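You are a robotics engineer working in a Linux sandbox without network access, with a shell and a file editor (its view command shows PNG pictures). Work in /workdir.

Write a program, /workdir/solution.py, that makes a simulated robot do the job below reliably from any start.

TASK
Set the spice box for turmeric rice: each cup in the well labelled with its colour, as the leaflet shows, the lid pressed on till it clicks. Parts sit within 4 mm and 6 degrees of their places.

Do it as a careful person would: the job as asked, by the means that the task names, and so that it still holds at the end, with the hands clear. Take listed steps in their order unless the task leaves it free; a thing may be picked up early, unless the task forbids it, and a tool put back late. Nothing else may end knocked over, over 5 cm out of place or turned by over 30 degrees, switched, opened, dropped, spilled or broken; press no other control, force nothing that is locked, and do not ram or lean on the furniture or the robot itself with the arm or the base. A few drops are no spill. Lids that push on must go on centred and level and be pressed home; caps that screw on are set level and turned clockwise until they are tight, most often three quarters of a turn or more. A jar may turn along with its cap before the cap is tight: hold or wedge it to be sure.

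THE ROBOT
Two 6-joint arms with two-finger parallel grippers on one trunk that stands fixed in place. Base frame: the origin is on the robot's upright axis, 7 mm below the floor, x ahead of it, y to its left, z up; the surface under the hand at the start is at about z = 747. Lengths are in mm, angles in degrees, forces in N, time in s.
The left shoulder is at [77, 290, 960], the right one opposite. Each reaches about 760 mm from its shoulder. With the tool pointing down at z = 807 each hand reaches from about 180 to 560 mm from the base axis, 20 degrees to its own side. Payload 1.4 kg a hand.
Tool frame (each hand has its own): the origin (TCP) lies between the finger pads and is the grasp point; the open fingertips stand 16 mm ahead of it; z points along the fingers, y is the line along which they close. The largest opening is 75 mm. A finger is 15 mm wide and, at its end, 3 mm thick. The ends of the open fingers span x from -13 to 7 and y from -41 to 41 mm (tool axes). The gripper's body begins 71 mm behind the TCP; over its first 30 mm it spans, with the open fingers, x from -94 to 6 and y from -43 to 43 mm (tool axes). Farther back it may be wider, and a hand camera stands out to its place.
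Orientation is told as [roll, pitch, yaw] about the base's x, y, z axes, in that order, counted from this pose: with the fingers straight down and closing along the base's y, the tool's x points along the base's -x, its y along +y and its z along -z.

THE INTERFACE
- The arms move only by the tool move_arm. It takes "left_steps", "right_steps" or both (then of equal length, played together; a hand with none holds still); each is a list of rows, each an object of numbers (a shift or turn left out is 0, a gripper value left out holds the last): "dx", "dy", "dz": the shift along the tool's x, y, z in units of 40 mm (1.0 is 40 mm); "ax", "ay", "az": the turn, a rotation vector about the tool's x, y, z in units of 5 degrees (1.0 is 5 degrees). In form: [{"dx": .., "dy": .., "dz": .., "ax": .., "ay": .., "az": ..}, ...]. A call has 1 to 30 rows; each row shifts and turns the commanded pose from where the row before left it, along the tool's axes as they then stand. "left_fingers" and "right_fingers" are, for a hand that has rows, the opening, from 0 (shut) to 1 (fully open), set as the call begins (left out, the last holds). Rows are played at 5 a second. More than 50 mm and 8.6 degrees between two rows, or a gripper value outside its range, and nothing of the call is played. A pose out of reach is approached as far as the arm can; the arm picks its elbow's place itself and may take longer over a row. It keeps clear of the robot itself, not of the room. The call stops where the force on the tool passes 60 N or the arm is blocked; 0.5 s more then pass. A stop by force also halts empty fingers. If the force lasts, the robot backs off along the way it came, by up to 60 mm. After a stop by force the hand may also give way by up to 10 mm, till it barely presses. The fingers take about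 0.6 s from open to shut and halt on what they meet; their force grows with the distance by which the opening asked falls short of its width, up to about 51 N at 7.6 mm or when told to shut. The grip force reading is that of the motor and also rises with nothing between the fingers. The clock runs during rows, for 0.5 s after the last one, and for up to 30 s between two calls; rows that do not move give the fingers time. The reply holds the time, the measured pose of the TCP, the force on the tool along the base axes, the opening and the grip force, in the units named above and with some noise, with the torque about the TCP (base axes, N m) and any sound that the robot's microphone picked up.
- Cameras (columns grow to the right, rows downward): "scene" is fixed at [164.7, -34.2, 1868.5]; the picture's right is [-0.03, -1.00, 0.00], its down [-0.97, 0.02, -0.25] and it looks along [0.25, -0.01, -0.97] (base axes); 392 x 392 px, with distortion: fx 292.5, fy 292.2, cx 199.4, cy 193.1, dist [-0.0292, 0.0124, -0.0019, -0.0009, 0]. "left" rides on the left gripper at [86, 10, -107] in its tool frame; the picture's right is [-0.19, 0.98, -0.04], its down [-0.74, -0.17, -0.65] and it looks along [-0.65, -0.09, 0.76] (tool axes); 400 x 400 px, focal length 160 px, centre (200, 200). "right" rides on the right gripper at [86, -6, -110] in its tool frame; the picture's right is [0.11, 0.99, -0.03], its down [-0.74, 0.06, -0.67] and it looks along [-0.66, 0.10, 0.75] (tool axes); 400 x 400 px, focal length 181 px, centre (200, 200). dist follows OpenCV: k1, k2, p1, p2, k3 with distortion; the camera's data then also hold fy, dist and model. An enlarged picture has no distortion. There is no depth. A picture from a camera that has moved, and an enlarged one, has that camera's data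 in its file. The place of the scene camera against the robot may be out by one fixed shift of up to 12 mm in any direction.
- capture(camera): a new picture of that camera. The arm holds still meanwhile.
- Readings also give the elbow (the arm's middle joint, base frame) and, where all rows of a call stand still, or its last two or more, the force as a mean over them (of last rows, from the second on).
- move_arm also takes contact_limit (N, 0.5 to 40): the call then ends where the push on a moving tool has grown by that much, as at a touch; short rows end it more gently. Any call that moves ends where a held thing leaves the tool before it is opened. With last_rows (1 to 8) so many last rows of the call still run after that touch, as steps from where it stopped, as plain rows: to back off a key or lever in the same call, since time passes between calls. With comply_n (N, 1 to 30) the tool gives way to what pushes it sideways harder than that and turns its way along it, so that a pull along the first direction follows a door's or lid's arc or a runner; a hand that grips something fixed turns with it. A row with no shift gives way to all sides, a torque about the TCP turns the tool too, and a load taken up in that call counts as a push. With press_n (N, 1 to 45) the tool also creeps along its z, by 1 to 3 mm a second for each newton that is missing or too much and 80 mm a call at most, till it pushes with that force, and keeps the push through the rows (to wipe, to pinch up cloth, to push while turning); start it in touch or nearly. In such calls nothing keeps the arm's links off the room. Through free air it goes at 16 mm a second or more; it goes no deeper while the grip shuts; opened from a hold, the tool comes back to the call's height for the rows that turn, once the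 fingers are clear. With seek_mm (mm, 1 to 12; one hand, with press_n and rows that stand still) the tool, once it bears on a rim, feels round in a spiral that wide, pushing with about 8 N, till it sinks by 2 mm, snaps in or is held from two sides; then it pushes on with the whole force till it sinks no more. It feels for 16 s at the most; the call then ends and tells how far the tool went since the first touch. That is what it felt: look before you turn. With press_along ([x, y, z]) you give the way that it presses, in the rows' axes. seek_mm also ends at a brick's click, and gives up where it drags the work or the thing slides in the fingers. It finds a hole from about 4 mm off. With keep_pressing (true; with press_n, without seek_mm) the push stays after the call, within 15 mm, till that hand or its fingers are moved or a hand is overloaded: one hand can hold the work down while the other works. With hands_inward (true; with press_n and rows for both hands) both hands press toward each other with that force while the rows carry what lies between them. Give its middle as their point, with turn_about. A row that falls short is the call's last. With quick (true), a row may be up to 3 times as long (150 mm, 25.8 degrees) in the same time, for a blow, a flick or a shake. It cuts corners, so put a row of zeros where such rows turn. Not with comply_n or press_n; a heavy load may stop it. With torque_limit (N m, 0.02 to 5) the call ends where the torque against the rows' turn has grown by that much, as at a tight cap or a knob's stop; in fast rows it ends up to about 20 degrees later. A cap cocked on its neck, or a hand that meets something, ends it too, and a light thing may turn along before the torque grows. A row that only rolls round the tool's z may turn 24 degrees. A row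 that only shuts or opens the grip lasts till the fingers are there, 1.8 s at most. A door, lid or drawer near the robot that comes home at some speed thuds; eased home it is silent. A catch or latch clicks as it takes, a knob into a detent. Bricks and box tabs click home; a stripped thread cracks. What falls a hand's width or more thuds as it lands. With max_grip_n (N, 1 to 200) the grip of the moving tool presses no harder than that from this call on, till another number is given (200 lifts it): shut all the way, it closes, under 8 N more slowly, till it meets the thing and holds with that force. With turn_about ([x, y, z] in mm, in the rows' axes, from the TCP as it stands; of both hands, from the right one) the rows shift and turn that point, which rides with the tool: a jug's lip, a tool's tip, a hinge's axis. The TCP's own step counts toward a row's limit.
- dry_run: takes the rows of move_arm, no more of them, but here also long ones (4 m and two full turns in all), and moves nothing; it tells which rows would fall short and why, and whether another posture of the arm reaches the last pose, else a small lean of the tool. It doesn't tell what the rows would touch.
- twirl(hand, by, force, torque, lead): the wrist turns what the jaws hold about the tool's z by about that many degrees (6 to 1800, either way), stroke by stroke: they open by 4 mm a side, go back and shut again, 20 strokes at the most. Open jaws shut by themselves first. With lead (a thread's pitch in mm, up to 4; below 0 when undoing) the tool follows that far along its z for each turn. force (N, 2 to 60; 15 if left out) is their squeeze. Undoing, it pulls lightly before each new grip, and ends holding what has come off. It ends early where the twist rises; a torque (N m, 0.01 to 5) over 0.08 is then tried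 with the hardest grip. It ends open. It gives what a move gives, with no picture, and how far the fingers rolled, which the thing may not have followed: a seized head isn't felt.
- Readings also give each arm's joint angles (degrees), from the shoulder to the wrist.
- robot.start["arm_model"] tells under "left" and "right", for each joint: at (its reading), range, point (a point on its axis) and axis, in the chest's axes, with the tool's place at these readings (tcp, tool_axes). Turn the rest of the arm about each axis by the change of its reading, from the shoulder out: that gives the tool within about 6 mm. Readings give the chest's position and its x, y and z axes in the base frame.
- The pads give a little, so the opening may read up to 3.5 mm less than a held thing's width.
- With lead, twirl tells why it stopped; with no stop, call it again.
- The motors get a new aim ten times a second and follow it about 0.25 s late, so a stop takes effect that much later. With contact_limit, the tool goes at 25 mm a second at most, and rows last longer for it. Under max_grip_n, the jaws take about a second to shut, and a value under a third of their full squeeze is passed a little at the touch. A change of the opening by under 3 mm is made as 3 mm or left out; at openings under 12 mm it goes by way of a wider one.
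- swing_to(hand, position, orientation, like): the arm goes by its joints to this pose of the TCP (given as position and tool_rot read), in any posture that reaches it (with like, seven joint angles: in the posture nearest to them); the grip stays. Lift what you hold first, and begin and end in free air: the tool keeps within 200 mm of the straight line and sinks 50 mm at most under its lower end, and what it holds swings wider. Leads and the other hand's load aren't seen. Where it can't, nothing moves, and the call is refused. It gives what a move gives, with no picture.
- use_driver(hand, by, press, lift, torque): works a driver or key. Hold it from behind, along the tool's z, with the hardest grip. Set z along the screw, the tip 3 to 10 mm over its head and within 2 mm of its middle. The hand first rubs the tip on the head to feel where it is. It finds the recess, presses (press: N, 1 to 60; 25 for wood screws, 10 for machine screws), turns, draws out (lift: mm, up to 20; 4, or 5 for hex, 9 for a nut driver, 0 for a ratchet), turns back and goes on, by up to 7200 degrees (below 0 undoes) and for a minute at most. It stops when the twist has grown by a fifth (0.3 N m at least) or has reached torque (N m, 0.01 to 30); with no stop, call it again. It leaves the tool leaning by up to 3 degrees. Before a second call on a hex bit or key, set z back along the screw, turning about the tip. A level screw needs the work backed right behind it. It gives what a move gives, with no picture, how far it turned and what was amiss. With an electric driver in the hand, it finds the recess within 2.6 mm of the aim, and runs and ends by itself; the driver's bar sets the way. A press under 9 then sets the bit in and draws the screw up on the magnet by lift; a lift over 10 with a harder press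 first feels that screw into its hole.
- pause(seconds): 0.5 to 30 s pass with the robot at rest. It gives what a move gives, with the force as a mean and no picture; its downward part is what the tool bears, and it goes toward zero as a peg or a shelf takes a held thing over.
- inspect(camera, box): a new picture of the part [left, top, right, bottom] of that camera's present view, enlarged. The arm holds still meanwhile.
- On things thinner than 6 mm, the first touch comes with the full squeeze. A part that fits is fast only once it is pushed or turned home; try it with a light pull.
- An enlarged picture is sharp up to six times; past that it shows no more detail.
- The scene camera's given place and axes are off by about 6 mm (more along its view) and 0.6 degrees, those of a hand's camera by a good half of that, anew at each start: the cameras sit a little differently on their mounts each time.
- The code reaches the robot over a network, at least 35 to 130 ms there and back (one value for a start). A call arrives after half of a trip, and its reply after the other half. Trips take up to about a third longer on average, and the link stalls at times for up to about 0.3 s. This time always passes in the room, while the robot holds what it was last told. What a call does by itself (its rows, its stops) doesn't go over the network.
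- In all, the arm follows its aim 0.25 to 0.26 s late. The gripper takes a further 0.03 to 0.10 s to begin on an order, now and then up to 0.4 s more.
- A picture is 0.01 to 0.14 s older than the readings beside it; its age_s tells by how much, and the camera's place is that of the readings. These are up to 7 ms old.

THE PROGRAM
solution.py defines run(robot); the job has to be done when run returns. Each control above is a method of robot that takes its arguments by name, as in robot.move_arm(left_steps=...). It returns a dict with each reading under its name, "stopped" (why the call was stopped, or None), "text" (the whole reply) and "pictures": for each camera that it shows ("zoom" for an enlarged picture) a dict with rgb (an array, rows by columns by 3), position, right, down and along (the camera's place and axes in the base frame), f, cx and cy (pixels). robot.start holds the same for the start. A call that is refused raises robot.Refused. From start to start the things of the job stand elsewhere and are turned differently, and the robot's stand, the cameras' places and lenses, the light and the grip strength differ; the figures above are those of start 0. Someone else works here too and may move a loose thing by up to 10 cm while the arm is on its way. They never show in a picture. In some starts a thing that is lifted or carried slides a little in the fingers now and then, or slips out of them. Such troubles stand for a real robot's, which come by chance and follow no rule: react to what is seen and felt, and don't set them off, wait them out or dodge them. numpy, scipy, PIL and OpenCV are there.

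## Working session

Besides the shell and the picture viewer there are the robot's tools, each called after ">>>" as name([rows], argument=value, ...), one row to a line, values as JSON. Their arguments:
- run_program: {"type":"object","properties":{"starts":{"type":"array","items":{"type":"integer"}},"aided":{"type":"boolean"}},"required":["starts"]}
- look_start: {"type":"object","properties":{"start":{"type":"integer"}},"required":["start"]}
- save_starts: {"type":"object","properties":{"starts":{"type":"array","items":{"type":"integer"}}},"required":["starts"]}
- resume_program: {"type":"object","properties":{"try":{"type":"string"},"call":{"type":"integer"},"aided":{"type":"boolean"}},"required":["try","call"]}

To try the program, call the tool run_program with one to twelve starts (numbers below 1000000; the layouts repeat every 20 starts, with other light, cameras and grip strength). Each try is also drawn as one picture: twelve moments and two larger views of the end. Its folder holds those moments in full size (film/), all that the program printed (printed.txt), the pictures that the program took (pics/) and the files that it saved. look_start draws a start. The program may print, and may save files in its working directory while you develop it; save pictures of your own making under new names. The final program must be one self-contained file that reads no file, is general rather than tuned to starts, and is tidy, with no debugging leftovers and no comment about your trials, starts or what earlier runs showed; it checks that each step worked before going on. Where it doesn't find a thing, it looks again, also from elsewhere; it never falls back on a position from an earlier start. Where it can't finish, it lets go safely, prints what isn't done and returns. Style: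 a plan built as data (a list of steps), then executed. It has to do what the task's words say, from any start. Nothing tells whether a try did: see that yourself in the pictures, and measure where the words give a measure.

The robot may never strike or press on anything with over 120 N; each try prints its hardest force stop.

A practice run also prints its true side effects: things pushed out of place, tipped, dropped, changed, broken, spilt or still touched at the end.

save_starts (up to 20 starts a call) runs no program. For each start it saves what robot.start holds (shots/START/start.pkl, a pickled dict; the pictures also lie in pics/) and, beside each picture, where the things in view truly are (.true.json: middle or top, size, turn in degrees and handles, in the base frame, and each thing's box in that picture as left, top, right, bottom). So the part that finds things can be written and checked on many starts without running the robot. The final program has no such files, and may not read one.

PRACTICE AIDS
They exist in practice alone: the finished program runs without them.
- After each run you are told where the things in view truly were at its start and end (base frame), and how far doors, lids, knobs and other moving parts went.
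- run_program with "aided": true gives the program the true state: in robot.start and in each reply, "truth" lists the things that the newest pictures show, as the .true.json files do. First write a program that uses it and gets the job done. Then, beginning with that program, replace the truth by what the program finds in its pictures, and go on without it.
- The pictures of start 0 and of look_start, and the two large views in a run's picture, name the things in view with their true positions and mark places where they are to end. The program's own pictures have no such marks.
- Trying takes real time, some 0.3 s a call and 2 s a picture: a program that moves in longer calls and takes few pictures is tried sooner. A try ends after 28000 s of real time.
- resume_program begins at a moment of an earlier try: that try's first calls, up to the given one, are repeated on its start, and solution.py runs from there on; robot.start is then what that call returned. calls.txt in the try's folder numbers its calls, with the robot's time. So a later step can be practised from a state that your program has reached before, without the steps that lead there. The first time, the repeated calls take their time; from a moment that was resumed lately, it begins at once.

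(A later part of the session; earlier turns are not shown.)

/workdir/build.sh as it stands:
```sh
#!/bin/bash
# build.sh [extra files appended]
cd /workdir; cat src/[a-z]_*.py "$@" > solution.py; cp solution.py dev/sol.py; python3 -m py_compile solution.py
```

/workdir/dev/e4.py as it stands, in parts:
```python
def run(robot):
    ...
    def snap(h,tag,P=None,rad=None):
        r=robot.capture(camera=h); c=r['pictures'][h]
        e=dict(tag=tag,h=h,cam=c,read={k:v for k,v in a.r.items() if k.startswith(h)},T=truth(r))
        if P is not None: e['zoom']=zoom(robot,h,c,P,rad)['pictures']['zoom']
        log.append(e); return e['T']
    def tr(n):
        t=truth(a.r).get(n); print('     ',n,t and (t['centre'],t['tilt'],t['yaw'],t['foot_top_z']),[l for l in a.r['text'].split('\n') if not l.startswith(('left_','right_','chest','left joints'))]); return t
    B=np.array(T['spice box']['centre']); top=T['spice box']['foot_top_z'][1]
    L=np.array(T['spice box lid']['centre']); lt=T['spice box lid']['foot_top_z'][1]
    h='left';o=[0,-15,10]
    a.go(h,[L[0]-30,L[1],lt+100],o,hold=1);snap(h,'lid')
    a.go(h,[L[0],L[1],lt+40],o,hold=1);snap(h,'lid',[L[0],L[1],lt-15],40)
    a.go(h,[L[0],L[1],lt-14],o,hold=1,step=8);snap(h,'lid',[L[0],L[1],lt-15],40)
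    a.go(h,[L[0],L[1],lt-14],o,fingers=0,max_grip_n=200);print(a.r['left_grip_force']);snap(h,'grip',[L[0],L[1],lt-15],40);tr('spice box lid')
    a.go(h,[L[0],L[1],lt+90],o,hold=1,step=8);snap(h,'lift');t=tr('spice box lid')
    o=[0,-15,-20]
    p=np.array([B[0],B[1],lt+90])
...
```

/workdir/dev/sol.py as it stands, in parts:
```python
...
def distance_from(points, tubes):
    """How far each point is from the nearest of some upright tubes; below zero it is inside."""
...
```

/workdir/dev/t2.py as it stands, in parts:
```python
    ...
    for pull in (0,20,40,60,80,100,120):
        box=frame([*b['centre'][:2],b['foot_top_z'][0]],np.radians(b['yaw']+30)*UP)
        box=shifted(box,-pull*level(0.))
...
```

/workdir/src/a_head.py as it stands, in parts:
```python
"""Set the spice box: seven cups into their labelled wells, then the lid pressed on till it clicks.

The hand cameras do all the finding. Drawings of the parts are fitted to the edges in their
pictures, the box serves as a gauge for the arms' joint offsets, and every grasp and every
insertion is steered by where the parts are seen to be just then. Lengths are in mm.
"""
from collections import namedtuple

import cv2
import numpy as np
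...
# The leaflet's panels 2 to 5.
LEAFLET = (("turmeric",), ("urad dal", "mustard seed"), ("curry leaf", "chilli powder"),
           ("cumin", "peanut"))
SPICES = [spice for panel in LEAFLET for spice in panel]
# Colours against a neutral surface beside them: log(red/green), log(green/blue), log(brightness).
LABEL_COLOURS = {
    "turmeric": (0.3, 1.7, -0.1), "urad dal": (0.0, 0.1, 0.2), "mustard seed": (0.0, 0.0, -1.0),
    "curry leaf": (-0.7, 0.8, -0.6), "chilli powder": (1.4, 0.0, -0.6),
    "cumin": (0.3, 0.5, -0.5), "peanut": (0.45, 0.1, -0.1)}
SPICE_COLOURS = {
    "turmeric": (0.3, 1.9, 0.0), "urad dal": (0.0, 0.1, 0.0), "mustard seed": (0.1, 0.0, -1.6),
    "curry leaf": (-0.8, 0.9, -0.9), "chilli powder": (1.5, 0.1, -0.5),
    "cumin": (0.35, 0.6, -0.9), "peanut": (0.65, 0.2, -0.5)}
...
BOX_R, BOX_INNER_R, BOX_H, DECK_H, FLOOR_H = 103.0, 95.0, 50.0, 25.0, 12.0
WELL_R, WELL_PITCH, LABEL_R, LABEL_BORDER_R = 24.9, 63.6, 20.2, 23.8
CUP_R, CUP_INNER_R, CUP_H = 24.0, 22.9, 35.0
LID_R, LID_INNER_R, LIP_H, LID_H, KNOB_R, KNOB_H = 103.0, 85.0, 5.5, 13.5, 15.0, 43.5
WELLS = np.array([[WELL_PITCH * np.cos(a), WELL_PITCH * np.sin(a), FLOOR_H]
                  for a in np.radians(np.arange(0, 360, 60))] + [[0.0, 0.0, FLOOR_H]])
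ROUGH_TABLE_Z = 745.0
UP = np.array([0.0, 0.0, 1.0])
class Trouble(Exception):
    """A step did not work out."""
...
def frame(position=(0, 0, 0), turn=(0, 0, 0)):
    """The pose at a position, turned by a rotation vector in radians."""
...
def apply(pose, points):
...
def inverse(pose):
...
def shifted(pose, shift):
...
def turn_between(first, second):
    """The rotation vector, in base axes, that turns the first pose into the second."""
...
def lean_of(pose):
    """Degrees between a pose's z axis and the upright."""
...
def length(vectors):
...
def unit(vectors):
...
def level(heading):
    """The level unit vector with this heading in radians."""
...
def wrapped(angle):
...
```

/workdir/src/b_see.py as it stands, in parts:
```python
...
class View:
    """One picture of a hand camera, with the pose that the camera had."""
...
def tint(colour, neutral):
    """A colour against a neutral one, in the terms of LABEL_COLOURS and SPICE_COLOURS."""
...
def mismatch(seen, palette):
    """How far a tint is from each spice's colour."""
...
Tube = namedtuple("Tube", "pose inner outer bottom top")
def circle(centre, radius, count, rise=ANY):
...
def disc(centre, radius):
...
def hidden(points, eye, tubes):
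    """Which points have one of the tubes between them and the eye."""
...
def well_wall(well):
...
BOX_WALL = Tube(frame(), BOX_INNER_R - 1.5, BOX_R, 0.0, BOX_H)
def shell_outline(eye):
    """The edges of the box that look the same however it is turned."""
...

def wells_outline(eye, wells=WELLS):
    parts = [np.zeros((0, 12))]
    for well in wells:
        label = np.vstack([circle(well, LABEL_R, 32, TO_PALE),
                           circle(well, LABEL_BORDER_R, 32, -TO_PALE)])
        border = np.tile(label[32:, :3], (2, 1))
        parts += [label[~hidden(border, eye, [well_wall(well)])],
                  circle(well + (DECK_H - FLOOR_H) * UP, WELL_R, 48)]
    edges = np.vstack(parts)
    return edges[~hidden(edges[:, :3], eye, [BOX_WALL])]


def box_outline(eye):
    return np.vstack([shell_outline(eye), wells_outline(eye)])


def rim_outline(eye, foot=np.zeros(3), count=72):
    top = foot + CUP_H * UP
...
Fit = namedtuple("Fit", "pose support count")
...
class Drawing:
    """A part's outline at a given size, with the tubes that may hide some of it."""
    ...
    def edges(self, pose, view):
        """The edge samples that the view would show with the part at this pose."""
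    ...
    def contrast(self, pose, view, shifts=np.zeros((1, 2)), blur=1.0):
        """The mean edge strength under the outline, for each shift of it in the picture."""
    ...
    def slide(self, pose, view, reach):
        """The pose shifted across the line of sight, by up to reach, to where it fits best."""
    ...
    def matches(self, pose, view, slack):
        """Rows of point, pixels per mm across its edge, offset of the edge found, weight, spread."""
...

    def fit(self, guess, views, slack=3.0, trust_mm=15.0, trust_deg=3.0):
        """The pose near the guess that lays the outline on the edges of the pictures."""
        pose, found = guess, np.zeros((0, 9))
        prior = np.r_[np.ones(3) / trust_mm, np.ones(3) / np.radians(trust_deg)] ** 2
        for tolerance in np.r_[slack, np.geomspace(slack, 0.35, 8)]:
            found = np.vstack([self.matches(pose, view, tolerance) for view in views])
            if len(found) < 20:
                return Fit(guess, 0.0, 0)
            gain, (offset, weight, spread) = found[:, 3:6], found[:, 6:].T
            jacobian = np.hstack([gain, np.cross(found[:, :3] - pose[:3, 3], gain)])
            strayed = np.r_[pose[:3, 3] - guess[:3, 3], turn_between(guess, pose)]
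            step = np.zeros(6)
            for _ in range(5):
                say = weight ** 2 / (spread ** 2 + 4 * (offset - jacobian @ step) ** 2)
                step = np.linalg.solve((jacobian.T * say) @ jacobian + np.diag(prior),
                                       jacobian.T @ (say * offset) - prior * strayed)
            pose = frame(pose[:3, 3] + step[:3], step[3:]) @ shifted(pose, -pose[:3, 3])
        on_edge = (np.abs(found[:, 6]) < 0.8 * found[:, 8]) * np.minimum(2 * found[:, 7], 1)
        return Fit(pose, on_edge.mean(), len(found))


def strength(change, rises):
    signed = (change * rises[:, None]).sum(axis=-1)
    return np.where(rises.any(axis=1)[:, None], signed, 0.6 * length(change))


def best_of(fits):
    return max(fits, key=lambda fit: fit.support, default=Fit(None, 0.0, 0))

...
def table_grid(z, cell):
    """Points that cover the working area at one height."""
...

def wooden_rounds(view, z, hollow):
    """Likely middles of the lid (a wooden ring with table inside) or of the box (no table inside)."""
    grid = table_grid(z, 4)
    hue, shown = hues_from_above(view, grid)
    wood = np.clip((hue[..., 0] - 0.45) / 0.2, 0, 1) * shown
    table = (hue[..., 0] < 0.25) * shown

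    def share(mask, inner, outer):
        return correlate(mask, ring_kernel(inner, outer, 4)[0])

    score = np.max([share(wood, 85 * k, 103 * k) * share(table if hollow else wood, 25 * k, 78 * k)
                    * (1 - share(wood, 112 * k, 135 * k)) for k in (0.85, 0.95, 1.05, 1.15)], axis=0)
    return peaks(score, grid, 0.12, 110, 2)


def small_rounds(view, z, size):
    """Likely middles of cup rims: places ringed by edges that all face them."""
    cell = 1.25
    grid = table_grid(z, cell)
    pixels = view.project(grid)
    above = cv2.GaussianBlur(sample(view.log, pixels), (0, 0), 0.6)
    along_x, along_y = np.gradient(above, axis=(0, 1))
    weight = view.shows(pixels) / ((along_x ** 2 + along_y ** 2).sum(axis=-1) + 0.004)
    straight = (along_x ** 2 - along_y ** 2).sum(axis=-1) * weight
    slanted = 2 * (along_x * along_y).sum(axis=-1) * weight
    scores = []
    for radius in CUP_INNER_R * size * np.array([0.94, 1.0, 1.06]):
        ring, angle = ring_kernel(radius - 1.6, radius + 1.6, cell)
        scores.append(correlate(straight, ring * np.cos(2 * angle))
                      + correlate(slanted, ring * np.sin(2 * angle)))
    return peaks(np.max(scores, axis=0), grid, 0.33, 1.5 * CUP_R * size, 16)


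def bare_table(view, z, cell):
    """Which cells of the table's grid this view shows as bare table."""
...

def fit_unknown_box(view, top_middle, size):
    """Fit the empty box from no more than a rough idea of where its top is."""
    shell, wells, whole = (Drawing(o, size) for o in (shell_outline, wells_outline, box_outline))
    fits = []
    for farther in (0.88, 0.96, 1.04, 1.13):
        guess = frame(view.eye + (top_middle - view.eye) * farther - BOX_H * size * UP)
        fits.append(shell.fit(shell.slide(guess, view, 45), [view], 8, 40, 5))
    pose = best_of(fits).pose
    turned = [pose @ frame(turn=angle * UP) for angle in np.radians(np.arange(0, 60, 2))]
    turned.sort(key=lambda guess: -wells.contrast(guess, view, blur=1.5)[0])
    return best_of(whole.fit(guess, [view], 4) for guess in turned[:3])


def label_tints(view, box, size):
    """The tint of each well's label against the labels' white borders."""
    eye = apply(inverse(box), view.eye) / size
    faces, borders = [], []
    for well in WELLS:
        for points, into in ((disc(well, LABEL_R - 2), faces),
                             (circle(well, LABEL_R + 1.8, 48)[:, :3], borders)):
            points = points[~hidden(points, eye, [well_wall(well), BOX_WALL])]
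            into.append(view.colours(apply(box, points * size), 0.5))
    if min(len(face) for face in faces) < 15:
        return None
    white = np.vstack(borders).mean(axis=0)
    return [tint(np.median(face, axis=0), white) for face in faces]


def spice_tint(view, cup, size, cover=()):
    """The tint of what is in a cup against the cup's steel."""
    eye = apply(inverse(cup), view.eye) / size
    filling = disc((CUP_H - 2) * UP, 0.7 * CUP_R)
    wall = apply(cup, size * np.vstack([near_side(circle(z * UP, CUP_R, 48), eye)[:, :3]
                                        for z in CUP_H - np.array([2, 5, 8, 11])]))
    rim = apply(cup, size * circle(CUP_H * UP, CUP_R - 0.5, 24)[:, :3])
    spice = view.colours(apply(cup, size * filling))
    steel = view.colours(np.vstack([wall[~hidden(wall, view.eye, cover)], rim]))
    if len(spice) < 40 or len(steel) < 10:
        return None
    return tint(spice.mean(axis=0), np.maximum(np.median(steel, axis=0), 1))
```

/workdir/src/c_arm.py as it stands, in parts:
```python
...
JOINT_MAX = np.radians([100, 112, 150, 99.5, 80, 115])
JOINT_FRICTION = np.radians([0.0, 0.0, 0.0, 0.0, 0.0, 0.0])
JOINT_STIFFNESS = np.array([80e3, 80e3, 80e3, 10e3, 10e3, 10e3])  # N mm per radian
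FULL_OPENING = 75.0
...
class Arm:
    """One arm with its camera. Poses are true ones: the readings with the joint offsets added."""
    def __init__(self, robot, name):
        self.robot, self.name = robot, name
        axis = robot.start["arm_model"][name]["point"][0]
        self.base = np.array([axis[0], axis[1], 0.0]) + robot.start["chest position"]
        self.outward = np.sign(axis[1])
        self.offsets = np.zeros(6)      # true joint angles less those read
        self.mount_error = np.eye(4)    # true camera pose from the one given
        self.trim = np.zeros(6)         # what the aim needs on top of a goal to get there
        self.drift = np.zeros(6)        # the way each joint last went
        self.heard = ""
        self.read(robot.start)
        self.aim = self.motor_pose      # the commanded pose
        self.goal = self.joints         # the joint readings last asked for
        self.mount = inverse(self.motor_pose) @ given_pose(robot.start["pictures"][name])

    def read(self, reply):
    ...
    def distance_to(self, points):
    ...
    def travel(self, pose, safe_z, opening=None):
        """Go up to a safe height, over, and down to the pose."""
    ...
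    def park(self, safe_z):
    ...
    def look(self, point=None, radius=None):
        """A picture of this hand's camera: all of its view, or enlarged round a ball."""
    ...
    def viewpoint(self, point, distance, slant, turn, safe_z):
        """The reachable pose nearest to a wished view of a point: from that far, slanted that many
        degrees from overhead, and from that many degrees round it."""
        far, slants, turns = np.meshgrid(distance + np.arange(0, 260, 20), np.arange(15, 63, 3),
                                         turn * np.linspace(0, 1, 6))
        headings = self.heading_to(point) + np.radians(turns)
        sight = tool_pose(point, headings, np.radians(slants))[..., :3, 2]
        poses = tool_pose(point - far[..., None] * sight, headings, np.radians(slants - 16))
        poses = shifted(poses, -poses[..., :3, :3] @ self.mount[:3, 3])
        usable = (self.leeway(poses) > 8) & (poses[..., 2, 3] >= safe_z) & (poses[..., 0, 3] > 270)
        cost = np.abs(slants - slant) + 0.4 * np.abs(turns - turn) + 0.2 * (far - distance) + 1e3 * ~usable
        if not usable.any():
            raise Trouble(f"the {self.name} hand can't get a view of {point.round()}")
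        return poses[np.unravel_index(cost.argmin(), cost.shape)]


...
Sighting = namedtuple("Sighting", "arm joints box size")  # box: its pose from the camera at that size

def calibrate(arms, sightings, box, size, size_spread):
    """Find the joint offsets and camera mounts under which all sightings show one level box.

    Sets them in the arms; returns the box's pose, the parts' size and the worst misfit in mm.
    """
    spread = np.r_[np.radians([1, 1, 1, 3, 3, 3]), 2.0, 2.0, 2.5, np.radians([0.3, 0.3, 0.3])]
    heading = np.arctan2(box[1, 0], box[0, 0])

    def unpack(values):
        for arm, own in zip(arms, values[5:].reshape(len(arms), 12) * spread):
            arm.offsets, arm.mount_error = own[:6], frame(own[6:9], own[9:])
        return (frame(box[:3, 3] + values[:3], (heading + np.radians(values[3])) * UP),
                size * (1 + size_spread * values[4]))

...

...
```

```bash
cd /workdir && python3 - <<'EOF'
import re
p='src/b_see.py'; s=open(p).read()
s=s.replace('''def box_outline(eye):
    return np.vstack([shell_outline(eye), wells_outline(eye)])


''','')
s=s.replace('''def wells_outline(eye, wells=WELLS):
    parts = [np.zeros((0, 12))]
    for well in wells:
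        label''','''def cup_tube(pose, size=1.0, less=0.0):
    return Tube(pose, -1e3, CUP_R * size - less, 0.0, CUP_H * size - less)


def lid_tubes(pose, size):
    return [Tube(pose, LID_INNER_R * size - 1, LID_R * size + 1, 0.0, LID_H * size + 1),
            Tube(pose, -1e3, KNOB_R * size + 1, LIP_H * size, KNOB_H * size)]


def inside_outline(eye, feet):
    """The edges in the box: the rims of cups that stand at these feet, and the other wells."""
    parts = [rim_outline(eye, foot, 48) for foot in feet]
    for well in (well for well in WELLS if all(length(well - foot) > WELL_R for foot in feet)):
        label''')
s=s.replace('''    return edges[~hidden(edges[:, :3], eye, [BOX_WALL])]''','''    cover = [BOX_WALL] + [cup_tube(frame(foot), less=0.1) for foot in feet]
    return edges[~hidden(edges[:, :3], eye, cover)]


def box_outline(eye, feet):
    return np.vstack([shell_outline(eye), inside_outline(eye, feet)])''')
s=s.replace('''    def fit(self, guess, views, slack''','''    def fit(self, guess, view, slack''').replace('on the edges of the pictures."""','on the edges of the picture."""')
s=s.replace('np.vstack([self.matches(pose, view, tolerance) for view in views])','self.matches(pose, view, tolerance)')
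s=s.replace('''        return Fit(pose, on_edge.mean(), len(found))
''','''        return Fit(pose, on_edge.mean(), len(found))

    def locate(self, guess, view, reach, trust_deg=3.0):
        """The best fit of a part that may be up to reach away from the guess."""
        slid = self.slide(guess, view, reach)
        ray = slid[:3, 3] - view.eye
        on_its_level = shifted(slid, ray * (guess - slid)[2, 3] / ray[2])
        starts = [guess, slid] + [shifted(on_its_level, k * reach * unit(ray)) for k in (-0.4, 0, 0.4)]
        return best_of(self.fit(start, view, 2.5, 15.0, trust_deg) for start in starts)
''')
a=s.index('def fit_unknown_box'); b=s.index('def label_tints')
s=s[:a]+'''def fit_round(drawing, view, top_middle, height):
    """Fit a large round part from no more than a rough idea of where its top is."""
    guesses = [frame(view.eye + (top_middle - view.eye) * farther - height * drawing.size * UP)
               for farther in (0.88, 0.96, 1.04, 1.13)]
    return best_of(drawing.fit(drawing.slide(guess, view, 45), view, 8, 40, 5) for guess in guesses)


def fit_unknown_box(view, top_middle, size, feet, cover):
    """Fit the box, however it is turned."""
    pose = fit_round(Drawing(shell_outline, size, cover), view, top_middle, BOX_H).pose
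    inside, whole = (Drawing(partial(outline, feet=feet), size, cover)
                     for outline in (inside_outline, box_outline))
    angles = np.radians(np.arange(0, 360 if len(feet) else 60, 2))
    turned = [pose @ frame(turn=angle * UP) for angle in angles]
    turned.sort(key=lambda guess: -inside.contrast(guess, view, blur=1.5)[0])
    return best_of(whole.fit(guess, view, 4) for guess in turned[:3])


'''+s[b:]
a=s.index('def label_tints'); b=s.index('def spice_tint')
s=s[:a]+'''def label_tints(view, box, size):
    """The tint of each well's label against the labels' white borders."""
    eye = apply(inverse(box), view.eye) / size
    faces, borders = [], []
    for well in WELLS:
        for points, into in ((disc(well, LABEL_R - 2), faces),
                             (circle(well, LABEL_R + 1.8, 48)[:, :3], borders)):
            points = points[~hidden(points, eye, [well_wall(well), BOX_WALL])]
            into.append(view.colours(apply(box, points * size), 0.5))
    if min(len(face) for face in faces) < 15:
        return None
    white = np.vstack(borders).mean(axis=0)
    return [tint(np.median(face, axis=0), white) for face in faces]


'''+s[b:]
open(p,'w').write(s)
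p='src/a_head.py'; s=open(p).read()
s=s.replace('from collections import namedtuple\n','from collections import namedtuple\nfrom functools import partial\n')
a=s.index('LABEL_COLOURS = {'); b=s.index('SPICE_COLOURS = {')
s=s[:a]+'''LABEL_COLOURS = {
    "turmeric": (0.26, 1.05, -0.33), "urad dal": (-0.07, 0.0, 0.58), "mustard seed": (0.0, -0.04, -0.8),
    "curry leaf": (-0.52, 0.56, -0.46), "chilli powder": (1.0, -0.2, -0.77),
    "cumin": (0.16, 0.28, -0.84), "peanut": (0.34, 0.03, -0.33)}
'''+s[b:]
open(p,'w').write(s)

p='src/c_arm.py'; s=open(p).read()
s=s.replace('JOINT_FRICTION = np.radians([0.0, 0.0, 0.0, 0.0, 0.0, 0.0])','JOINT_FRICTION = np.radians([0.16, 0.33, 0.33, 0.2, 0.2, 0.2])  # how far a joint trails its aim')
s=s.replace('''        self.heard = ""
''','''        self.heard = ""
        self.held = None                # pose of what the hand holds, in the tool frame
''')
s=s.replace('''        far, slants, turns = np.meshgrid(distance + np.arange(0, 260, 20), np.arange(15, 63, 3),
                                         turn * np.linspace(0, 1, 6))''','''        slants = np.arange(15, 63, 3) if self.held is None else 196 - lean_of(self.target)
        far, slants, turns = np.meshgrid(distance + np.arange(-100, 260, 20), slants,
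                                         turn * np.linspace(0, 1, 6))''')
s=s.replace('0.2 * (far - distance)','0.1 * np.abs(far - distance)')
s=s.replace('''        if not usable.any():
            raise Trouble(f"the {self.name} hand can't get a view of {point.round()}")
        return poses[np.unravel_index(cost.argmin(), cost.shape)]''','''        return poses[np.unravel_index(cost.argmin(), cost.shape)] if usable.any() else None''')
open(p,'w').write(s)
EOF
cat > src/d_scene.py <<'EOF'
# ---------------------------------------------------------------- what is on the table

BOX_SUPPORT, CUP_SUPPORT, LID_SUPPORT = 0.6, 0.6, 0.55  # least share of a drawing found in a picture
GAUGE_VIEWS = ((290, 22, 0), (230, 38, 60), (200, 52, 0), (230, 38, -60))  # distance, slant, turn
MAP_CELL = 5


class Scene:
    """What the hand cameras have found out about the things on the table."""

    def __init__(self, robot):
        self.arms = [Arm(robot, "left"), Arm(robot, "right")]
        self.size, self.table_z, self.safe_z = 1.0, ROUGH_TABLE_Z, ROUGH_TABLE_Z + 125
        self.box = self.lid = None
        self.well_of = {}       # spice: its well, in the box's proportions
        self.seated = {}        # spice: foot of its seated cup, in the box's proportions
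        self.loose = {}         # spice: pose of a cup that stands anywhere else
        self.doubted = False    # whether things may have moved since they were seen
        self.bare = np.zeros(table_grid(0, MAP_CELL).shape[:2], bool)

    @property
    def holder(self):
        return next((arm for arm in self.arms if arm.held is not None), None)

    def in_box(self, foot, box=None):
        return (self.box if box is None else box) @ frame(foot * self.size)

    def seated_tubes(self):
        return [cup_tube(self.in_box(foot), self.size) for foot in self.seated.values()]

    def box_tubes(self, box):
        return [Tube(box, BOX_INNER_R * self.size, BOX_R * self.size, 0.0, BOX_H * self.size)]

    def obstacles(self, but=None):
        """Upright tubes that stand for all the parts but one."""
        tubes = [cup_tube(pose, self.size) for spice, pose in self.loose.items() if spice != but]
        if but != "box":
            tubes += self.box_tubes(self.box) + self.seated_tubes()
        if but != "lid" and self.lid is not None:
            tubes += lid_tubes(self.lid, self.size)
        return tubes

    def box_drawing(self, cover=()):
        return Drawing(partial(box_outline, feet=list(self.seated.values())), self.size, cover)

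    def held_cover(self, arm):
        """The tubes by which what a hand holds blocks its camera's view."""
        if arm.held is None:
            return []
        if len(self.seated) == len(SPICES):
            return lid_tubes(arm.pose @ arm.held, self.size)
        return [cup_tube(arm.pose @ arm.held, self.size, less=-1.5)._replace(bottom=-1.5)]

    def bring(self, arm, pose, opening=None):
        """Take a hand to a pose, with the other one out of its way."""
        for other in self.arms:
            if other is not arm:
                other.park(self.safe_z)
        arm.travel(pose, self.safe_z, opening)

    # -- searching

    def overviews(self, hints):
        """Wide views: of the hinted places from three sides, then of the whole table.

        Hints may be added meanwhile.
        """
        arms = [self.holder] if self.holder else self.arms
        sweep = [arm.base + 470 * level(np.radians(angle) * arm.outward)
                 for angle in (-15, 20, -45) for arm in arms[::-1]]
        wishes = [(place, 0) for place in sweep]
        for _ in range(12):
            while hints:
                place = hints.pop()
                wishes[:0] = [(place, turn) for turn in (0, 45, -45)]
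            if not wishes:
                return
            place, turn = wishes.pop(0)
            place = np.r_[place[:2], self.table_z + 35]
            arm = min(arms, key=lambda arm: arm.distance_to(place))
            pose = arm.viewpoint(place, 240 if self.holder else 330, 22, turn, self.safe_z)
            if pose is not None:
                self.bring(arm, pose, None if self.holder else FULL_OPENING)
                yield arm, self.wide_view(arm)

    def wide_view(self, arm):
        view = arm.look()
        self.bare |= bare_table(view, self.table_z, MAP_CELL)
        return view

    def fit_box_near(self, arm, top_middle):
        view = arm.look(top_middle - 15 * UP, 1.45 * BOX_R * self.size)
        feet = list(self.seated.values())
        return view, fit_unknown_box(view, top_middle, self.size, feet, self.held_cover(arm))

    def find_box(self):
        top = self.table_z + BOX_H * self.size
        if self.box is None:
            hints = wooden_rounds(self.arms[0].look(), top, hollow=False)[:1]
        else:
            hints = [self.box[:3, 3]]
        for arm, overview in self.overviews(hints):
            for middle in wooden_rounds(overview, top, hollow=False):
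                view, fit = self.fit_box_near(arm, middle)
                if fit.support > BOX_SUPPORT and abs(fit.pose[2, 3] - self.table_z) < 70:
                    self.box = self.turned_as_labelled(view, fit.pose) if self.well_of else fit.pose
                    return
        raise Trouble("the box was not found")

    def turned_as_labelled(self, view, box):
        """Of the six ways that the box may be turned, the one with every colour in its place."""
        def misfit(pose):
            seen, wanted = [], []
            for spice, well in self.well_of.items():
                filled = spice in self.seated
                points = apply(pose, self.size * disc(well + filled * (CUP_H - 2) * UP, LABEL_R - 4))
                cover = self.box_tubes(pose) + [cup_tube(self.in_box(foot, pose), self.size, less=3)
                                                for foot in self.seated.values()]
                colours = view.colours(points[~hidden(points, view.eye, cover)])
                if len(colours) > 20:
                    seen.append(tint(np.median(colours, axis=0), 100.0))
                    wanted.append((SPICE_COLOURS if filled else LABEL_COLOURS)[spice])
            return np.var(np.subtract(seen, wanted), axis=0).sum() if len(seen) > 4 else np.inf

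        return min((box @ frame(turn=k * np.pi / 3 * UP) for k in range(6)), key=misfit)

    def gauge_arms(self):
        """Look at the box from several sides with each hand, and make their views agree."""
        self.find_box()
        sightings, box = [], self.box
        for arm in sorted(self.arms, key=lambda arm: arm.distance_to(box[:3, 3])):
            for wish in GAUGE_VIEWS:
                top = np.r_[box[:2, 3], self.table_z + BOX_H]
                pose = arm.viewpoint(top, *wish, self.safe_z)
                if pose is None:
                    continue
                self.bring(arm, pose)
                view, fit = self.fit_box_near(arm, top)
                if fit.support > BOX_SUPPORT:
                    sixths = np.round(turn_between(fit.pose, box)[2] / (np.pi / 3))
                    seen = inverse(view.camera) @ fit.pose @ frame(turn=sixths * np.pi / 3 * UP)
                    sightings.append(Sighting(arm, arm.joints, seen, self.size))
            if sum(sighting.arm is arm for sighting in sightings) < 3:
                raise Trouble(f"the {arm.name} hand lost sight of the box")
        self.box, size, misfit = calibrate(self.arms, sightings, box, self.size, 0.1)
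        if misfit > 5:
            raise Trouble("the views of the box don't agree")
        self.size, self.table_z = size, self.box[2, 3]
        self.safe_z = self.table_z + (BOX_H + CUP_H) * size + 20
        self.bare[:] = False

    def read_labels(self):
        """Learn which well is labelled for which spice."""
        costs = 0.0
        for arm, _ in self.overviews([self.box[:3, 3]]):
            view = arm.look(apply(self.box, DECK_H * UP), 1.15 * BOX_R * self.size)
            fit = self.box_drawing().locate(self.box, view, 10)
            if fit.support < BOX_SUPPORT:
                break
            tints = label_tints(view, fit.pose, self.size)
            if tints is not None:
                costs = costs + np.array([mismatch(seen, LABEL_COLOURS) for seen in tints])
                order, lead = best_assignment(costs)
                if lead > 0.15:
                    self.well_of = {SPICES[k]: well for k, well in zip(order, WELLS)}
                    return
        raise Trouble("the wells' labels could not be read")

    def find_lid(self):
        top = self.table_z + LID_H * self.size
        left = self.arms[0]
        hint = left.base + 470 * level(np.radians(12)) if self.lid is None else self.lid[:3, 3]
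        for arm, overview in self.overviews([hint]):
            for middle in wooden_rounds(overview, top, hollow=True):
                view = arm.look(middle, 1.35 * LID_R * self.size)
                fit = fit_round(Drawing(lid_outline, self.size, self.box_tubes(self.box)), view, middle, LID_H)
                if fit.support > LID_SUPPORT and abs(fit.pose[2, 3] - self.table_z) < 15:
                    self.lid = frame(fit.pose[:3, 3])
                    return
        raise Trouble("the lid was not found")

    def find_cups(self):
        """Find all the cups that are not yet seated, and tell them apart."""
        wanted = [k for k, spice in enumerate(SPICES) if spice not in self.seated]
        hints = [np.mean(list(self.loose.values()), axis=0)[:3, 3]] if self.loose else []
        poses, costs = [], []
        for count, (arm, overview) in enumerate(self.overviews(hints)):
            rims = small_rounds(overview, self.table_z + CUP_H * self.size + 3, self.size)
            for rim in sorted(rims, key=lambda rim: length(rim - overview.eye)):
                cover = [cup_tube(pose, self.size) for pose in poses] + self.seated_tubes()
                if distance_from(rim - 5 * UP, cover) < 15 or length((rim - self.box[:3, 3])[:2]) < BOX_R:
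                    continue
                cover += self.box_tubes(self.box)
                view = arm.look(rim - 10 * UP, 2 * CUP_R)
                fit = Drawing(cup_outline, self.size, cover).locate(frame(rim - CUP_H * self.size * UP), view, 12)
                seen = spice_tint(view, fit.pose, self.size, cover)
                if fit.support > CUP_SUPPORT and abs(fit.pose[2, 3] - self.table_z) < 20 and seen is not None:
                    poses.append(frame(on_level(view.eye, fit.pose[:3, 3], self.table_z + 3)))
                    costs.append(mismatch(seen, SPICE_COLOURS)[wanted])
            if len(poses) >= len(wanted):
                order, _ = best_assignment(np.transpose(costs))
                self.loose = {SPICES[k]: poses[n] for k, n in zip(wanted, order)}
                return
            if poses and count == 0:
                hints.append(np.mean(poses, axis=0)[:3, 3])
        raise Trouble(f"only {len(poses)} of {len(wanted)} cups were found standing")

    # -- looking closely

    def see_box(self, arm, reach=0.0):
        """Bring the box's pose up to date from where the hand is."""
        view = arm.look()
        drawing = self.box_drawing(self.held_cover(arm))
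        fit = drawing.locate(self.box, view, reach) if reach else drawing.fit(self.box, view, 2.0)
        if fit.support < BOX_SUPPORT:
            raise Trouble("the box is not where it was")
        self.box = fit.pose

    def see_cup(self, arm, guess, reach, cover=(), trust_deg=3.0):
        view = arm.look(apply(guess, CUP_H / 2 * UP), 1.45 * CUP_R * self.size + reach)
        drawing = Drawing(cup_outline, self.size, cover)
        fit = drawing.locate(guess, view, reach, trust_deg) if reach else drawing.fit(guess, view, 1.5, 15, trust_deg)
        if fit.support < CUP_SUPPORT:
            raise Trouble("the cup is not where it was")
        return fit.pose

    def see_lid(self, arm, guess, reach, trust_deg=3.0):
        fit = Drawing(lid_outline, self.size).locate(guess, arm.look(), max(reach, 3.0), trust_deg)
        if fit.support < LID_SUPPORT:
            raise Trouble("the lid is not where it was")
        return fit.pose


def on_level(eye, point, z):
    """Where the line of sight to a point meets a height."""
    return eye + (point - eye) * (z - eye[2]) / (point[2] - eye[2])


def best_assignment(costs):
    """The cheapest choice of a column for each row, and its lead over the next best."""
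    rows, columns = linear_sum_assignment(costs)
    rivals = []
    for row, column in zip(rows, columns):
        barred = np.array(costs)
        barred[row, column] = 1e3
        rivals.append(barred[linear_sum_assignment(barred)].sum())
    return columns, min(rivals) - costs[rows, columns].sum()


EOF
cat > dev/dbg.py <<'EOF'


# ================================================================ DEBUG ADD-ON
import pickle, time, traceback, os, sys
np.set_printoptions(suppress=True, precision=2, linewidth=200)
DBG = dict(truth={}, views=[], n=0, scene=None, pic=None, t0=time.time())
LOGF = open('log.txt', 'w')
def note(*a):
    print('[%d]' % DBG['n'], *a, file=LOGF, flush=True)
class Spy:
    def __init__(s, robot):
        s._r = robot; s.start = robot.start; s.Refused = robot.Refused; s._t(robot.start)
    def _t(s, r):
        t = r.get('truth')
        if t:
            t = t['things'] if isinstance(t, dict) else t
            for x in t:
                o = DBG['truth'].get(x['name'])
                if o and (np.abs(np.subtract(o['centre'], x['centre'])).max() > 1.5 or abs(o['tilt']-x['tilt'])>1):
                    note('      TRUTH', x['name'], x['centre'], 'tilt', x['tilt'], 'yaw', x['yaw'])
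                    DBG['truth'][x['name']] = x
                elif not o: DBG['truth'][x['name']] = x
            DBG['now'] = {x['name']: x for x in t}
    def __getattr__(s, name):
        f = getattr(s._r, name)
        def call(**k):
            r = f(**k); DBG['n'] += 1
            if r.get('pictures'): s._t(r)
            odd = [l for l in r['text'].split('\n') if not l.startswith(('left_', 'right_', 'chest', 'left joints', 'right joints', 'time'))]
            if name not in ('capture', 'inspect') and (odd or r.get('stopped')): note('   REPLY', name, r.get('stopped'), odd)
            return r
        return call
_vi = View.__init__
def _view(s, picture, camera, tool, opening):
    _vi(s, picture, camera, tool, opening); s.n = DBG['n']
    sc = DBG['scene']
    s.rec = dict(n=s.n, pic={k: v for k, v in picture.items() if k != 'rgb'}, camera=camera, tool=tool, opening=opening, truth=DBG.get('now'), fits=[], size=sc.size, table_z=sc.table_z, who=[f.name for f in traceback.extract_stack()[-7:-2] if f.name != 'wrapped_'])
    DBG['views'].append(s.rec)
View.__init__ = _view
_fit = Drawing.fit
def _f(s, guess, view, *a, **k):
    f = _fit(s, guess, view, *a, **k); o = s.outline
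    view.rec['fits'].append(dict(kind=getattr(o, 'func', o).__name__, feet=getattr(o, 'keywords', {}).get('feet'), size=s.size, cover=[tuple(t) for t in s.cover], guess=guess, args=(a, k), pose=f.pose, support=f.support, count=f.count))
    return f
Drawing.fit = _f
def lastfit():
    v = DBG['views'][-1]
    if not v['fits']: return ''
    f = max([f for f in v['fits'] if f['kind'] == v['fits'][-1]['kind']], key=lambda f: f['support'])
    return '%s sup %.2f/%d at %s lean %.1f' % (f['kind'][:3], f['support'], f['count'], f['pose'][:3, 3].round(1), lean_of(f['pose']))
def brief(x):
    if isinstance(x, Arm): return x.name
    if isinstance(x, np.ndarray): return str(x[:3, 3].round(1)) if x.shape == (4, 4) else (str(x.round(2)) if x.size < 10 else 'arr')
    if isinstance(x, (float, np.floating)): return '%.2f' % x
    if isinstance(x, (str, int, bool)) or x is None: return str(x)
    if isinstance(x, (tuple, list)) and len(x) < 9 and not (x and isinstance(x[0], (Tube, Sighting))): return '(' + ', '.join(brief(y) for y in x) + ')'
    return '.'
def watch(owner, name, after=None, before=False):
    g = globals()
    if (name not in g if owner is None else not hasattr(owner, name)): return
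    f = g[name] if owner is None else getattr(owner, name)
    def wrapped_(*a, **k):
        if before: note('>>', name, *[brief(x) for x in a])
        try: r = f(*a, **k)
        except Trouble as t:
            note('  !!', name, t, lastfit()); raise
        if after: note('  ', name, after(r, *a))
        return r
    if owner is None: g[name] = wrapped_
    else: setattr(owner, name, wrapped_)
_si = Scene.__init__
def _s(s, robot): DBG['scene'] = s; _si(s, robot)
Scene.__init__ = _s
def tpos(n):
    t = DBG['truth'].get(n); return np.r_[t['centre'][:2], t['foot_top_z'][0]] if t else np.full(3, np.nan)
RING = ["chilli powder", "curry leaf", "peanut", "cumin", "mustard seed", "urad dal"]
def ringok(s):
    a = [np.arctan2(s.well_of[k][1], s.well_of[k][0]) for k in RING]
    return 'RING_OK' if np.allclose(wrapped(np.diff(a)), np.pi / 3) and not s.well_of['turmeric'][:2].any() else 'RING_BAD'
for n in ('fit_box_near', 'see_box', 'see_cup', 'see_lid'): watch(Scene, n, lambda r, *a: lastfit())
watch(Scene, 'find_box', lambda r, s: (s.box[:3, 3], tpos('spice box')), True)
watch(Scene, 'read_labels', lambda r, s: ringok(s), True)
watch(Scene, 'find_lid', lambda r, s: (lastfit(), s.lid[:3, 3] - tpos('spice box lid')), True)
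watch(Scene, 'find_cups', lambda r, s: ' '.join('%s %s' % (k[:4], (p[:3, 3] - np.nan_to_num(tpos(k + ' cup'))).round()) for k, p in s.loose.items()), True)
watch(None, 'calibrate', lambda r, arms, *a: 'box %s dia %.1f (true %s) misfit %.2f ' % (r[0][:3, 3], r[1] * 206, DBG['truth'].get('spice box', {}).get('size'), r[2]) + ' '.join(str(np.degrees(x.offsets)) + str(x.mount_error[:3, 3]) for x in arms))
watch(None, 'best_assignment', lambda r, c: (r[0], 'lead %.2f' % r[1], np.array(c)[np.arange(len(c)), r[0]]))
watch(None, 'spice_tint', lambda r, *a: (r, lastfit()))
watch(None, 'small_rounds', lambda r, *a: len(r))
watch(None, 'wooden_rounds', lambda r, *a: r)
for n in ('take', 'seat_cup', 'set_down', 'slide_box', 'steer_in', 'press_home', 'let_go', 'place_cup', 'fit_lid', 'check_seated', 'recover'): watch(None, n, lambda r, *a: 'done ' + brief(r), True)
watch(None, 'offset_from_seat', lambda r, sc, arm, *a: '%s  lag %s' % (r, (arm.target - arm.pose)[:3, 3].round(1)))
watch(None, 'best_route', lambda r, *a: brief(r))
watch(Arm, 'settle', lambda r, s, p, *a: '%s err %s rot %s' % (s.name, (s.pose - p)[:3, 3], np.degrees(turn_between(p, s.pose))))
watch(Arm, 'shut', lambda r, s, *a: (s.opening, 'size', round(DBG['scene'].size * 48, 1)))
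watch(Arm, 'push', lambda r, s, *a: (a, s.force, (s.pose - s.target)[:3, 3], np.degrees(turn_between(s.target, s.pose))))
if 'run' in globals(): _run = run
def run(robot):
    try: _run(Spy(robot))
    except Exception:
        note(traceback.format_exc()); print(traceback.format_exc()[-600:])
    note('END real %.0f s' % (time.time() - DBG['t0']))
    pickle.dump(dict(views=DBG['views'], truth=DBG['truth']), open('views.pkl', 'wb'))
EOF
cat > dev/e7.py <<'EOF'

def run(robot):
    s=Scene(robot)
    for f in (s.gauge_arms,s.read_labels,s.find_lid,s.find_cups):
        for k in range(2):
            try: f(); break
            except Trouble as t:
                print(t)
                if f!=s.gauge_arms: break
EOF
./build.sh dev/e7.py dev/dbg.py
```

```text
(no output)
```

>>> run_program(starts=[2,3], aided=true)

```text
start 2: the program ran to its end; ended at 0 s after 1 calls; force stops 0; side effects: none; picture: runs/010_start2/film.png
truly, at the start (base frame, mm): spice box middle [435.0, 93.0, 761.0], turned -62.0 degrees; turmeric cup middle [646.0, -194.0, 756.0], turned -19.0 degrees; mustard seed cup middle [476.0, -271.0, 756.0], turned 10.0 degrees; urad dal cup middle [537.0, -192.0, 756.0], turned 111.0 degrees; chilli powder cup middle [455.0, -209.0, 756.0], turned 156.0 degrees; curry leaf cup middle [573.0, -252.0, 756.0], turned -37.0 degrees; peanut cup middle [423.0, -130.0, 756.0], turned 93.0 degrees; cumin cup middle [575.0, -60.0, 756.0], turned -117.0 degrees; spice box lid middle [488.0, 387.0, 757.0], turned 97.0 degrees; napkin middle [537.0, -446.0, 757.0], its own corners [[536.0, -428.0, 734.0], [534.0, -547.0, 742.0], [572.0, -560.0, 734.0], [604.0, -324.0, 734.0]], 30% lying open
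truly, at the end (base frame, mm): spice box middle [435.0, 93.0, 761.0], turned -62.0 degrees; turmeric cup middle [646.0, -194.0, 756.0], turned -19.0 degrees; mustard seed cup middle [476.0, -271.0, 756.0], turned 10.0 degrees; urad dal cup middle [537.0, -192.0, 756.0], turned 111.0 degrees; chilli powder cup middle [455.0, -209.0, 756.0], turned 156.0 degrees; curry leaf cup middle [573.0, -252.0, 756.0], turned -37.0 degrees; peanut cup middle [423.0, -130.0, 756.0], turned 93.0 degrees; cumin cup middle [575.0, -60.0, 756.0], turned -117.0 degrees; spice box lid middle [488.0, 387.0, 757.0], turned 97.0 degrees; napkin middle [537.0, -446.0, 757.0], its own corners [[536.0, -428.0, 734.0], [534.0, -547.0, 742.0], [572.0, -560.0, 734.0], [604.0, -324.0, 734.0]], 30% lying open
look(), top, hollow=False)[:1]
                          ~~~~~~~~~~~~~~~~~^^
  File "solution.py", line 728, in look
    picture = self.robot.capture(camera=self.name)["pictures"][self.name]
              ~~~~~~~~~~~~~~~~~~^^^^^^^^^^^^^^^^^^
  File "solution.py", line 1134, in call
    if r.get('pictures'): s._t(r)
                          ~~~~^^^
  File "solution.py", line 1125, in _t
    if o and (np.abs(np.subtract(o['centre'], x['centre'])).max() > 1.5 or abs(o['tilt']-x['tilt'])>1):
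                                                                               ~^^^^^^^^
KeyError: 'tilt'

start 3: the program ran to its end; ended at 0 s after 1 calls; force stops 0; side effects: none; picture: runs/010_start3/film.png
truly, at the start (base frame, mm): spice box middle [470.0, 71.0, 762.0], turned -51.0 degrees; turmeric cup middle [580.0, -331.0, 758.0], turned -173.0 degrees; mustard seed cup middle [505.0, -219.0, 758.0], turned -24.0 degrees; urad dal cup middle [439.0, -225.0, 758.0], turned -94.0 degrees; chilli powder cup middle [440.0, -306.0, 758.0], turned 11.0 degrees; curry leaf cup middle [469.0, -145.0, 758.0], turned 53.0 degrees; peanut cup middle [599.0, -174.0, 758.0], turned 144.0 degrees; cumin cup middle [507.0, -293.0, 758.0], turned 84.0 degrees; spice box lid middle [569.0, 380.0, 758.0], turned -102.0 degrees; napkin middle [490.0, -523.0, 759.0], its own corners [[492.0, -504.0, 736.0], [472.0, -622.0, 744.0], [507.0, -641.0, 736.0], [574.0, -412.0, 736.0]], 30% lying open; spice cup tray middle [528.0, -230.0, 742.0], turned -101.0 degrees
truly, at the end (base frame, mm): spice box middle [470.0, 71.0, 762.0], turned -51.0 degrees; turmeric cup middle [580.0, -331.0, 758.0], turned -173.0 degrees; mustard seed cup middle [505.0, -219.0, 758.0], turned -24.0 degrees; urad dal cup middle [439.0, -225.0, 758.0], turned -94.0 degrees; chilli powder cup middle [440.0, -306.0, 758.0], turned 11.0 degrees; curry leaf cup middle [469.0, -145.0, 758.0], turned 53.0 degrees; peanut cup middle [599.0, -174.0, 758.0], turned 144.0 degrees; cumin cup middle [507.0, -293.0, 758.0], turned 84.0 degrees; spice box lid middle [569.0, 380.0, 758.0], turned -102.0 degrees; napkin middle [490.0, -523.0, 759.0], its own corners [[492.0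, -504.0, 736.0], [472.0, -622.0, 744.0], [507.0, -641.0, 736.0], [574.0, -412.0, 736.0]], 30% lying open; spice cup tray middle [528.0, -230.0, 742.0], turned -101.0 degrees
look(), top, hollow=False)[:1]
                          ~~~~~~~~~~~~~~~~~^^
  File "solution.py", line 728, in look
    picture = self.robot.capture(camera=self.name)["pictures"][self.name]
              ~~~~~~~~~~~~~~~~~~^^^^^^^^^^^^^^^^^^
  File "solution.py", line 1134, in call
    if r.get('pictures'): s._t(r)
                          ~~~~^^^
  File "solution.py", line 1125, in _t
    if o and (np.abs(np.subtract(o['centre'], x['centre'])).max() > 1.5 or abs(o['tilt']-x['tilt'])>1):
                                                                               ~^^^^^^^^
KeyError: 'tilt'
```

```bash
cd /workdir; cat runs/010_start2/log.txt runs/010_start3/log.txt | cut -c1-260
```

```text
[0] >> find_box .
[1] Traceback (most recent call last):
  File "solution.py", line 1204, in run
    try: _run(Spy(robot))
         ~~~~^^^^^^^^^^^^
  File "solution.py", line 1103, in run
    try: f(); break
         ~^^
  File "solution.py", line 914, in gauge_arms
    self.find_box()
    ~~~~~~~~~~~~~^^
  File "solution.py", line 1170, in wrapped_
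    try: r = f(*a, **k)
             ~^^^^^^^^^
  File "solution.py", line 884, in find_box
    hints = wooden_rounds(self.arms[0].look(), top, hollow=False)[:1]
                          ~~~~~~~~~~~~~~~~~^^
  File "solution.py", line 728, in look
    picture = self.robot.capture(camera=self.name)["pictures"][self.name]
              ~~~~~~~~~~~~~~~~~~^^^^^^^^^^^^^^^^^^
  File "solution.py", line 1134, in call
    if r.get('pictures'): s._t(r)
                          ~~~~^^^
  File "solution.py", line 1125, in _t
    if o and (np.abs(np.subtract(o['centre'], x['centre'])).max() > 1.5 or abs(o['tilt']-x['tilt'])>1):
                                                                               ~^^^^^^^^
KeyError: 'tilt'

[1] END real 0 s
[0] >> find_box .
[1] Traceback (most recent call last):
  File "solution.py", line 1204, in run
    try: _run(Spy(robot))
         ~~~~^^^^^^^^^^^^
  File "solution.py", line 1103, in run
    try: f(); break
         ~^^
  File "solution.py", line 914, in gauge_arms
    self.find_box()
    ~~~~~~~~~~~~~^^
  File "solution.py", line 1170, in wrapped_
    try: r = f(*a, **k)
             ~^^^^^^^^^
  File "solution.py", line 884, in find_box
    hints = wooden_rounds(self.arms[0].look(), top, hollow=False)[:1]
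                          ~~~~~~~~~~~~~~~~~^^
  File "solution.py", line 728, in look
    picture = self.robot.capture(camera=self.name)["pictures"][self.name]
              ~~~~~~~~~~~~~~~~~~^^^^^^^^^^^^^^^^^^
  File "solution.py", line 1134, in call
    if r.get('pictures'): s._t(r)
                          ~~~~^^^
  File "solution.py", line 1125, in _t
    if o and (np.abs(np.subtract(o['centre'], x['centre'])).max() > 1.5 or abs(o['tilt']-x['tilt'])>1):
                                                                               ~^^^^^^^^
KeyError: 'tilt'

[1] END real 0 s
```

```bash
cd /workdir && sed -i "s/            for x in t:/            for x in t:\n                x.setdefault('tilt', 0); x.setdefault('yaw', 0)/" dev/dbg.py && ./build.sh dev/e7.py dev/dbg.py
```

```text
(no output)
```

>>> run_program(starts=[2,3], aided=true)

```text
start 2: the program ran to its end; ended at 79 s after 60 calls; force stops 0; side effects: none; picture: runs/011_start2/film.png
truly, at the start (base frame, mm): spice box middle [435.0, 93.0, 761.0], turned -62.0 degrees; turmeric cup middle [646.0, -194.0, 756.0], turned -19.0 degrees; mustard seed cup middle [476.0, -271.0, 756.0], turned 10.0 degrees; urad dal cup middle [537.0, -192.0, 756.0], turned 111.0 degrees; chilli powder cup middle [455.0, -209.0, 756.0], turned 156.0 degrees; curry leaf cup middle [573.0, -252.0, 756.0], turned -37.0 degrees; peanut cup middle [423.0, -130.0, 756.0], turned 93.0 degrees; cumin cup middle [575.0, -60.0, 756.0], turned -117.0 degrees; spice box lid middle [488.0, 387.0, 757.0], turned 97.0 degrees; napkin middle [537.0, -446.0, 757.0], its own corners [[536.0, -428.0, 734.0], [534.0, -547.0, 742.0], [572.0, -560.0, 734.0], [604.0, -324.0, 734.0]], 30% lying open
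truly, at the end (base frame, mm): spice box middle [435.0, 93.0, 761.0], turned -62.0 degrees; turmeric cup middle [646.0, -194.0, 756.0], turned -19.0 degrees; mustard seed cup middle [476.0, -271.0, 756.0], turned 10.0 degrees; urad dal cup middle [537.0, -192.0, 756.0], turned 111.0 degrees; chilli powder cup middle [455.0, -209.0, 756.0], turned 156.0 degrees; curry leaf cup middle [573.0, -252.0, 756.0], turned -37.0 degrees; peanut cup middle [423.0, -130.0, 756.0], turned 93.0 degrees; cumin cup middle [575.0, -60.0, 756.0], turned -117.0 degrees; spice box lid middle [488.0, 387.0, 757.0], turned 97.0 degrees; spice cup tray middle [539.0, -163.0, 739.0], turned -70.0 degrees; napkin middle [537.0, -446.0, 757.0], its own corners [[536.0, -428.0, 734.0], [534.0, -547.0, 742.0], [572.0, -560.0, 734.0], [604.0, -324.0, 734.0]], 30% lying open; spice box leaflet middle [785.0, 72.0, 866.0], turned -85.0 degrees

start 3: the program ran to its end; ended at 71 s after 54 calls; force stops 0; side effects: none; picture: runs/011_start3/film.png
truly, at the start (base frame, mm): spice box middle [470.0, 71.0, 762.0], turned -51.0 degrees; turmeric cup middle [580.0, -331.0, 758.0], turned -173.0 degrees; mustard seed cup middle [505.0, -219.0, 758.0], turned -24.0 degrees; urad dal cup middle [439.0, -225.0, 758.0], turned -94.0 degrees; chilli powder cup middle [440.0, -306.0, 758.0], turned 11.0 degrees; curry leaf cup middle [469.0, -145.0, 758.0], turned 53.0 degrees; peanut cup middle [599.0, -174.0, 758.0], turned 144.0 degrees; cumin cup middle [507.0, -293.0, 758.0], turned 84.0 degrees; spice box lid middle [569.0, 380.0, 758.0], turned -102.0 degrees; napkin middle [490.0, -523.0, 759.0], its own corners [[492.0, -504.0, 736.0], [472.0, -622.0, 744.0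], [507.0, -641.0, 736.0], [574.0, -412.0, 736.0]], 30% lying open; spice cup tray middle [528.0, -230.0, 742.0], turned -101.0 degrees
truly, at the end (base frame, mm): spice box middle [470.0, 71.0, 762.0], turned -51.0 degrees; turmeric cup middle [580.0, -331.0, 758.0], turned -173.0 degrees; mustard seed cup middle [505.0, -219.0, 758.0], turned -24.0 degrees; urad dal cup middle [439.0, -225.0, 758.0], turned -94.0 degrees; chilli powder cup middle [440.0, -306.0, 758.0], turned 11.0 degrees; curry leaf cup middle [469.0, -145.0, 758.0], turned 53.0 degrees; peanut cup middle [599.0, -174.0, 758.0], turned 144.0 degrees; cumin cup middle [507.0, -293.0, 758.0], turned 84.0 degrees; spice box lid middle [569.0, 380.0, 758.0], turned -102.0 degrees; spice cup tray middle [528.0, -230.0, 742.0], turned -101.0 degrees; napkin middle [490.0, -523.0, 759.0], its own corners [[492.0, -504.0, 736.0], [472.0, -622.0, 744.0], [507.0, -641.0, 736.0], [574.0, -412.0, 736.0]], 30% lying open; spice box leaflet middle [821.0, 27.0, 868.0], turned -93.0 degrees
```

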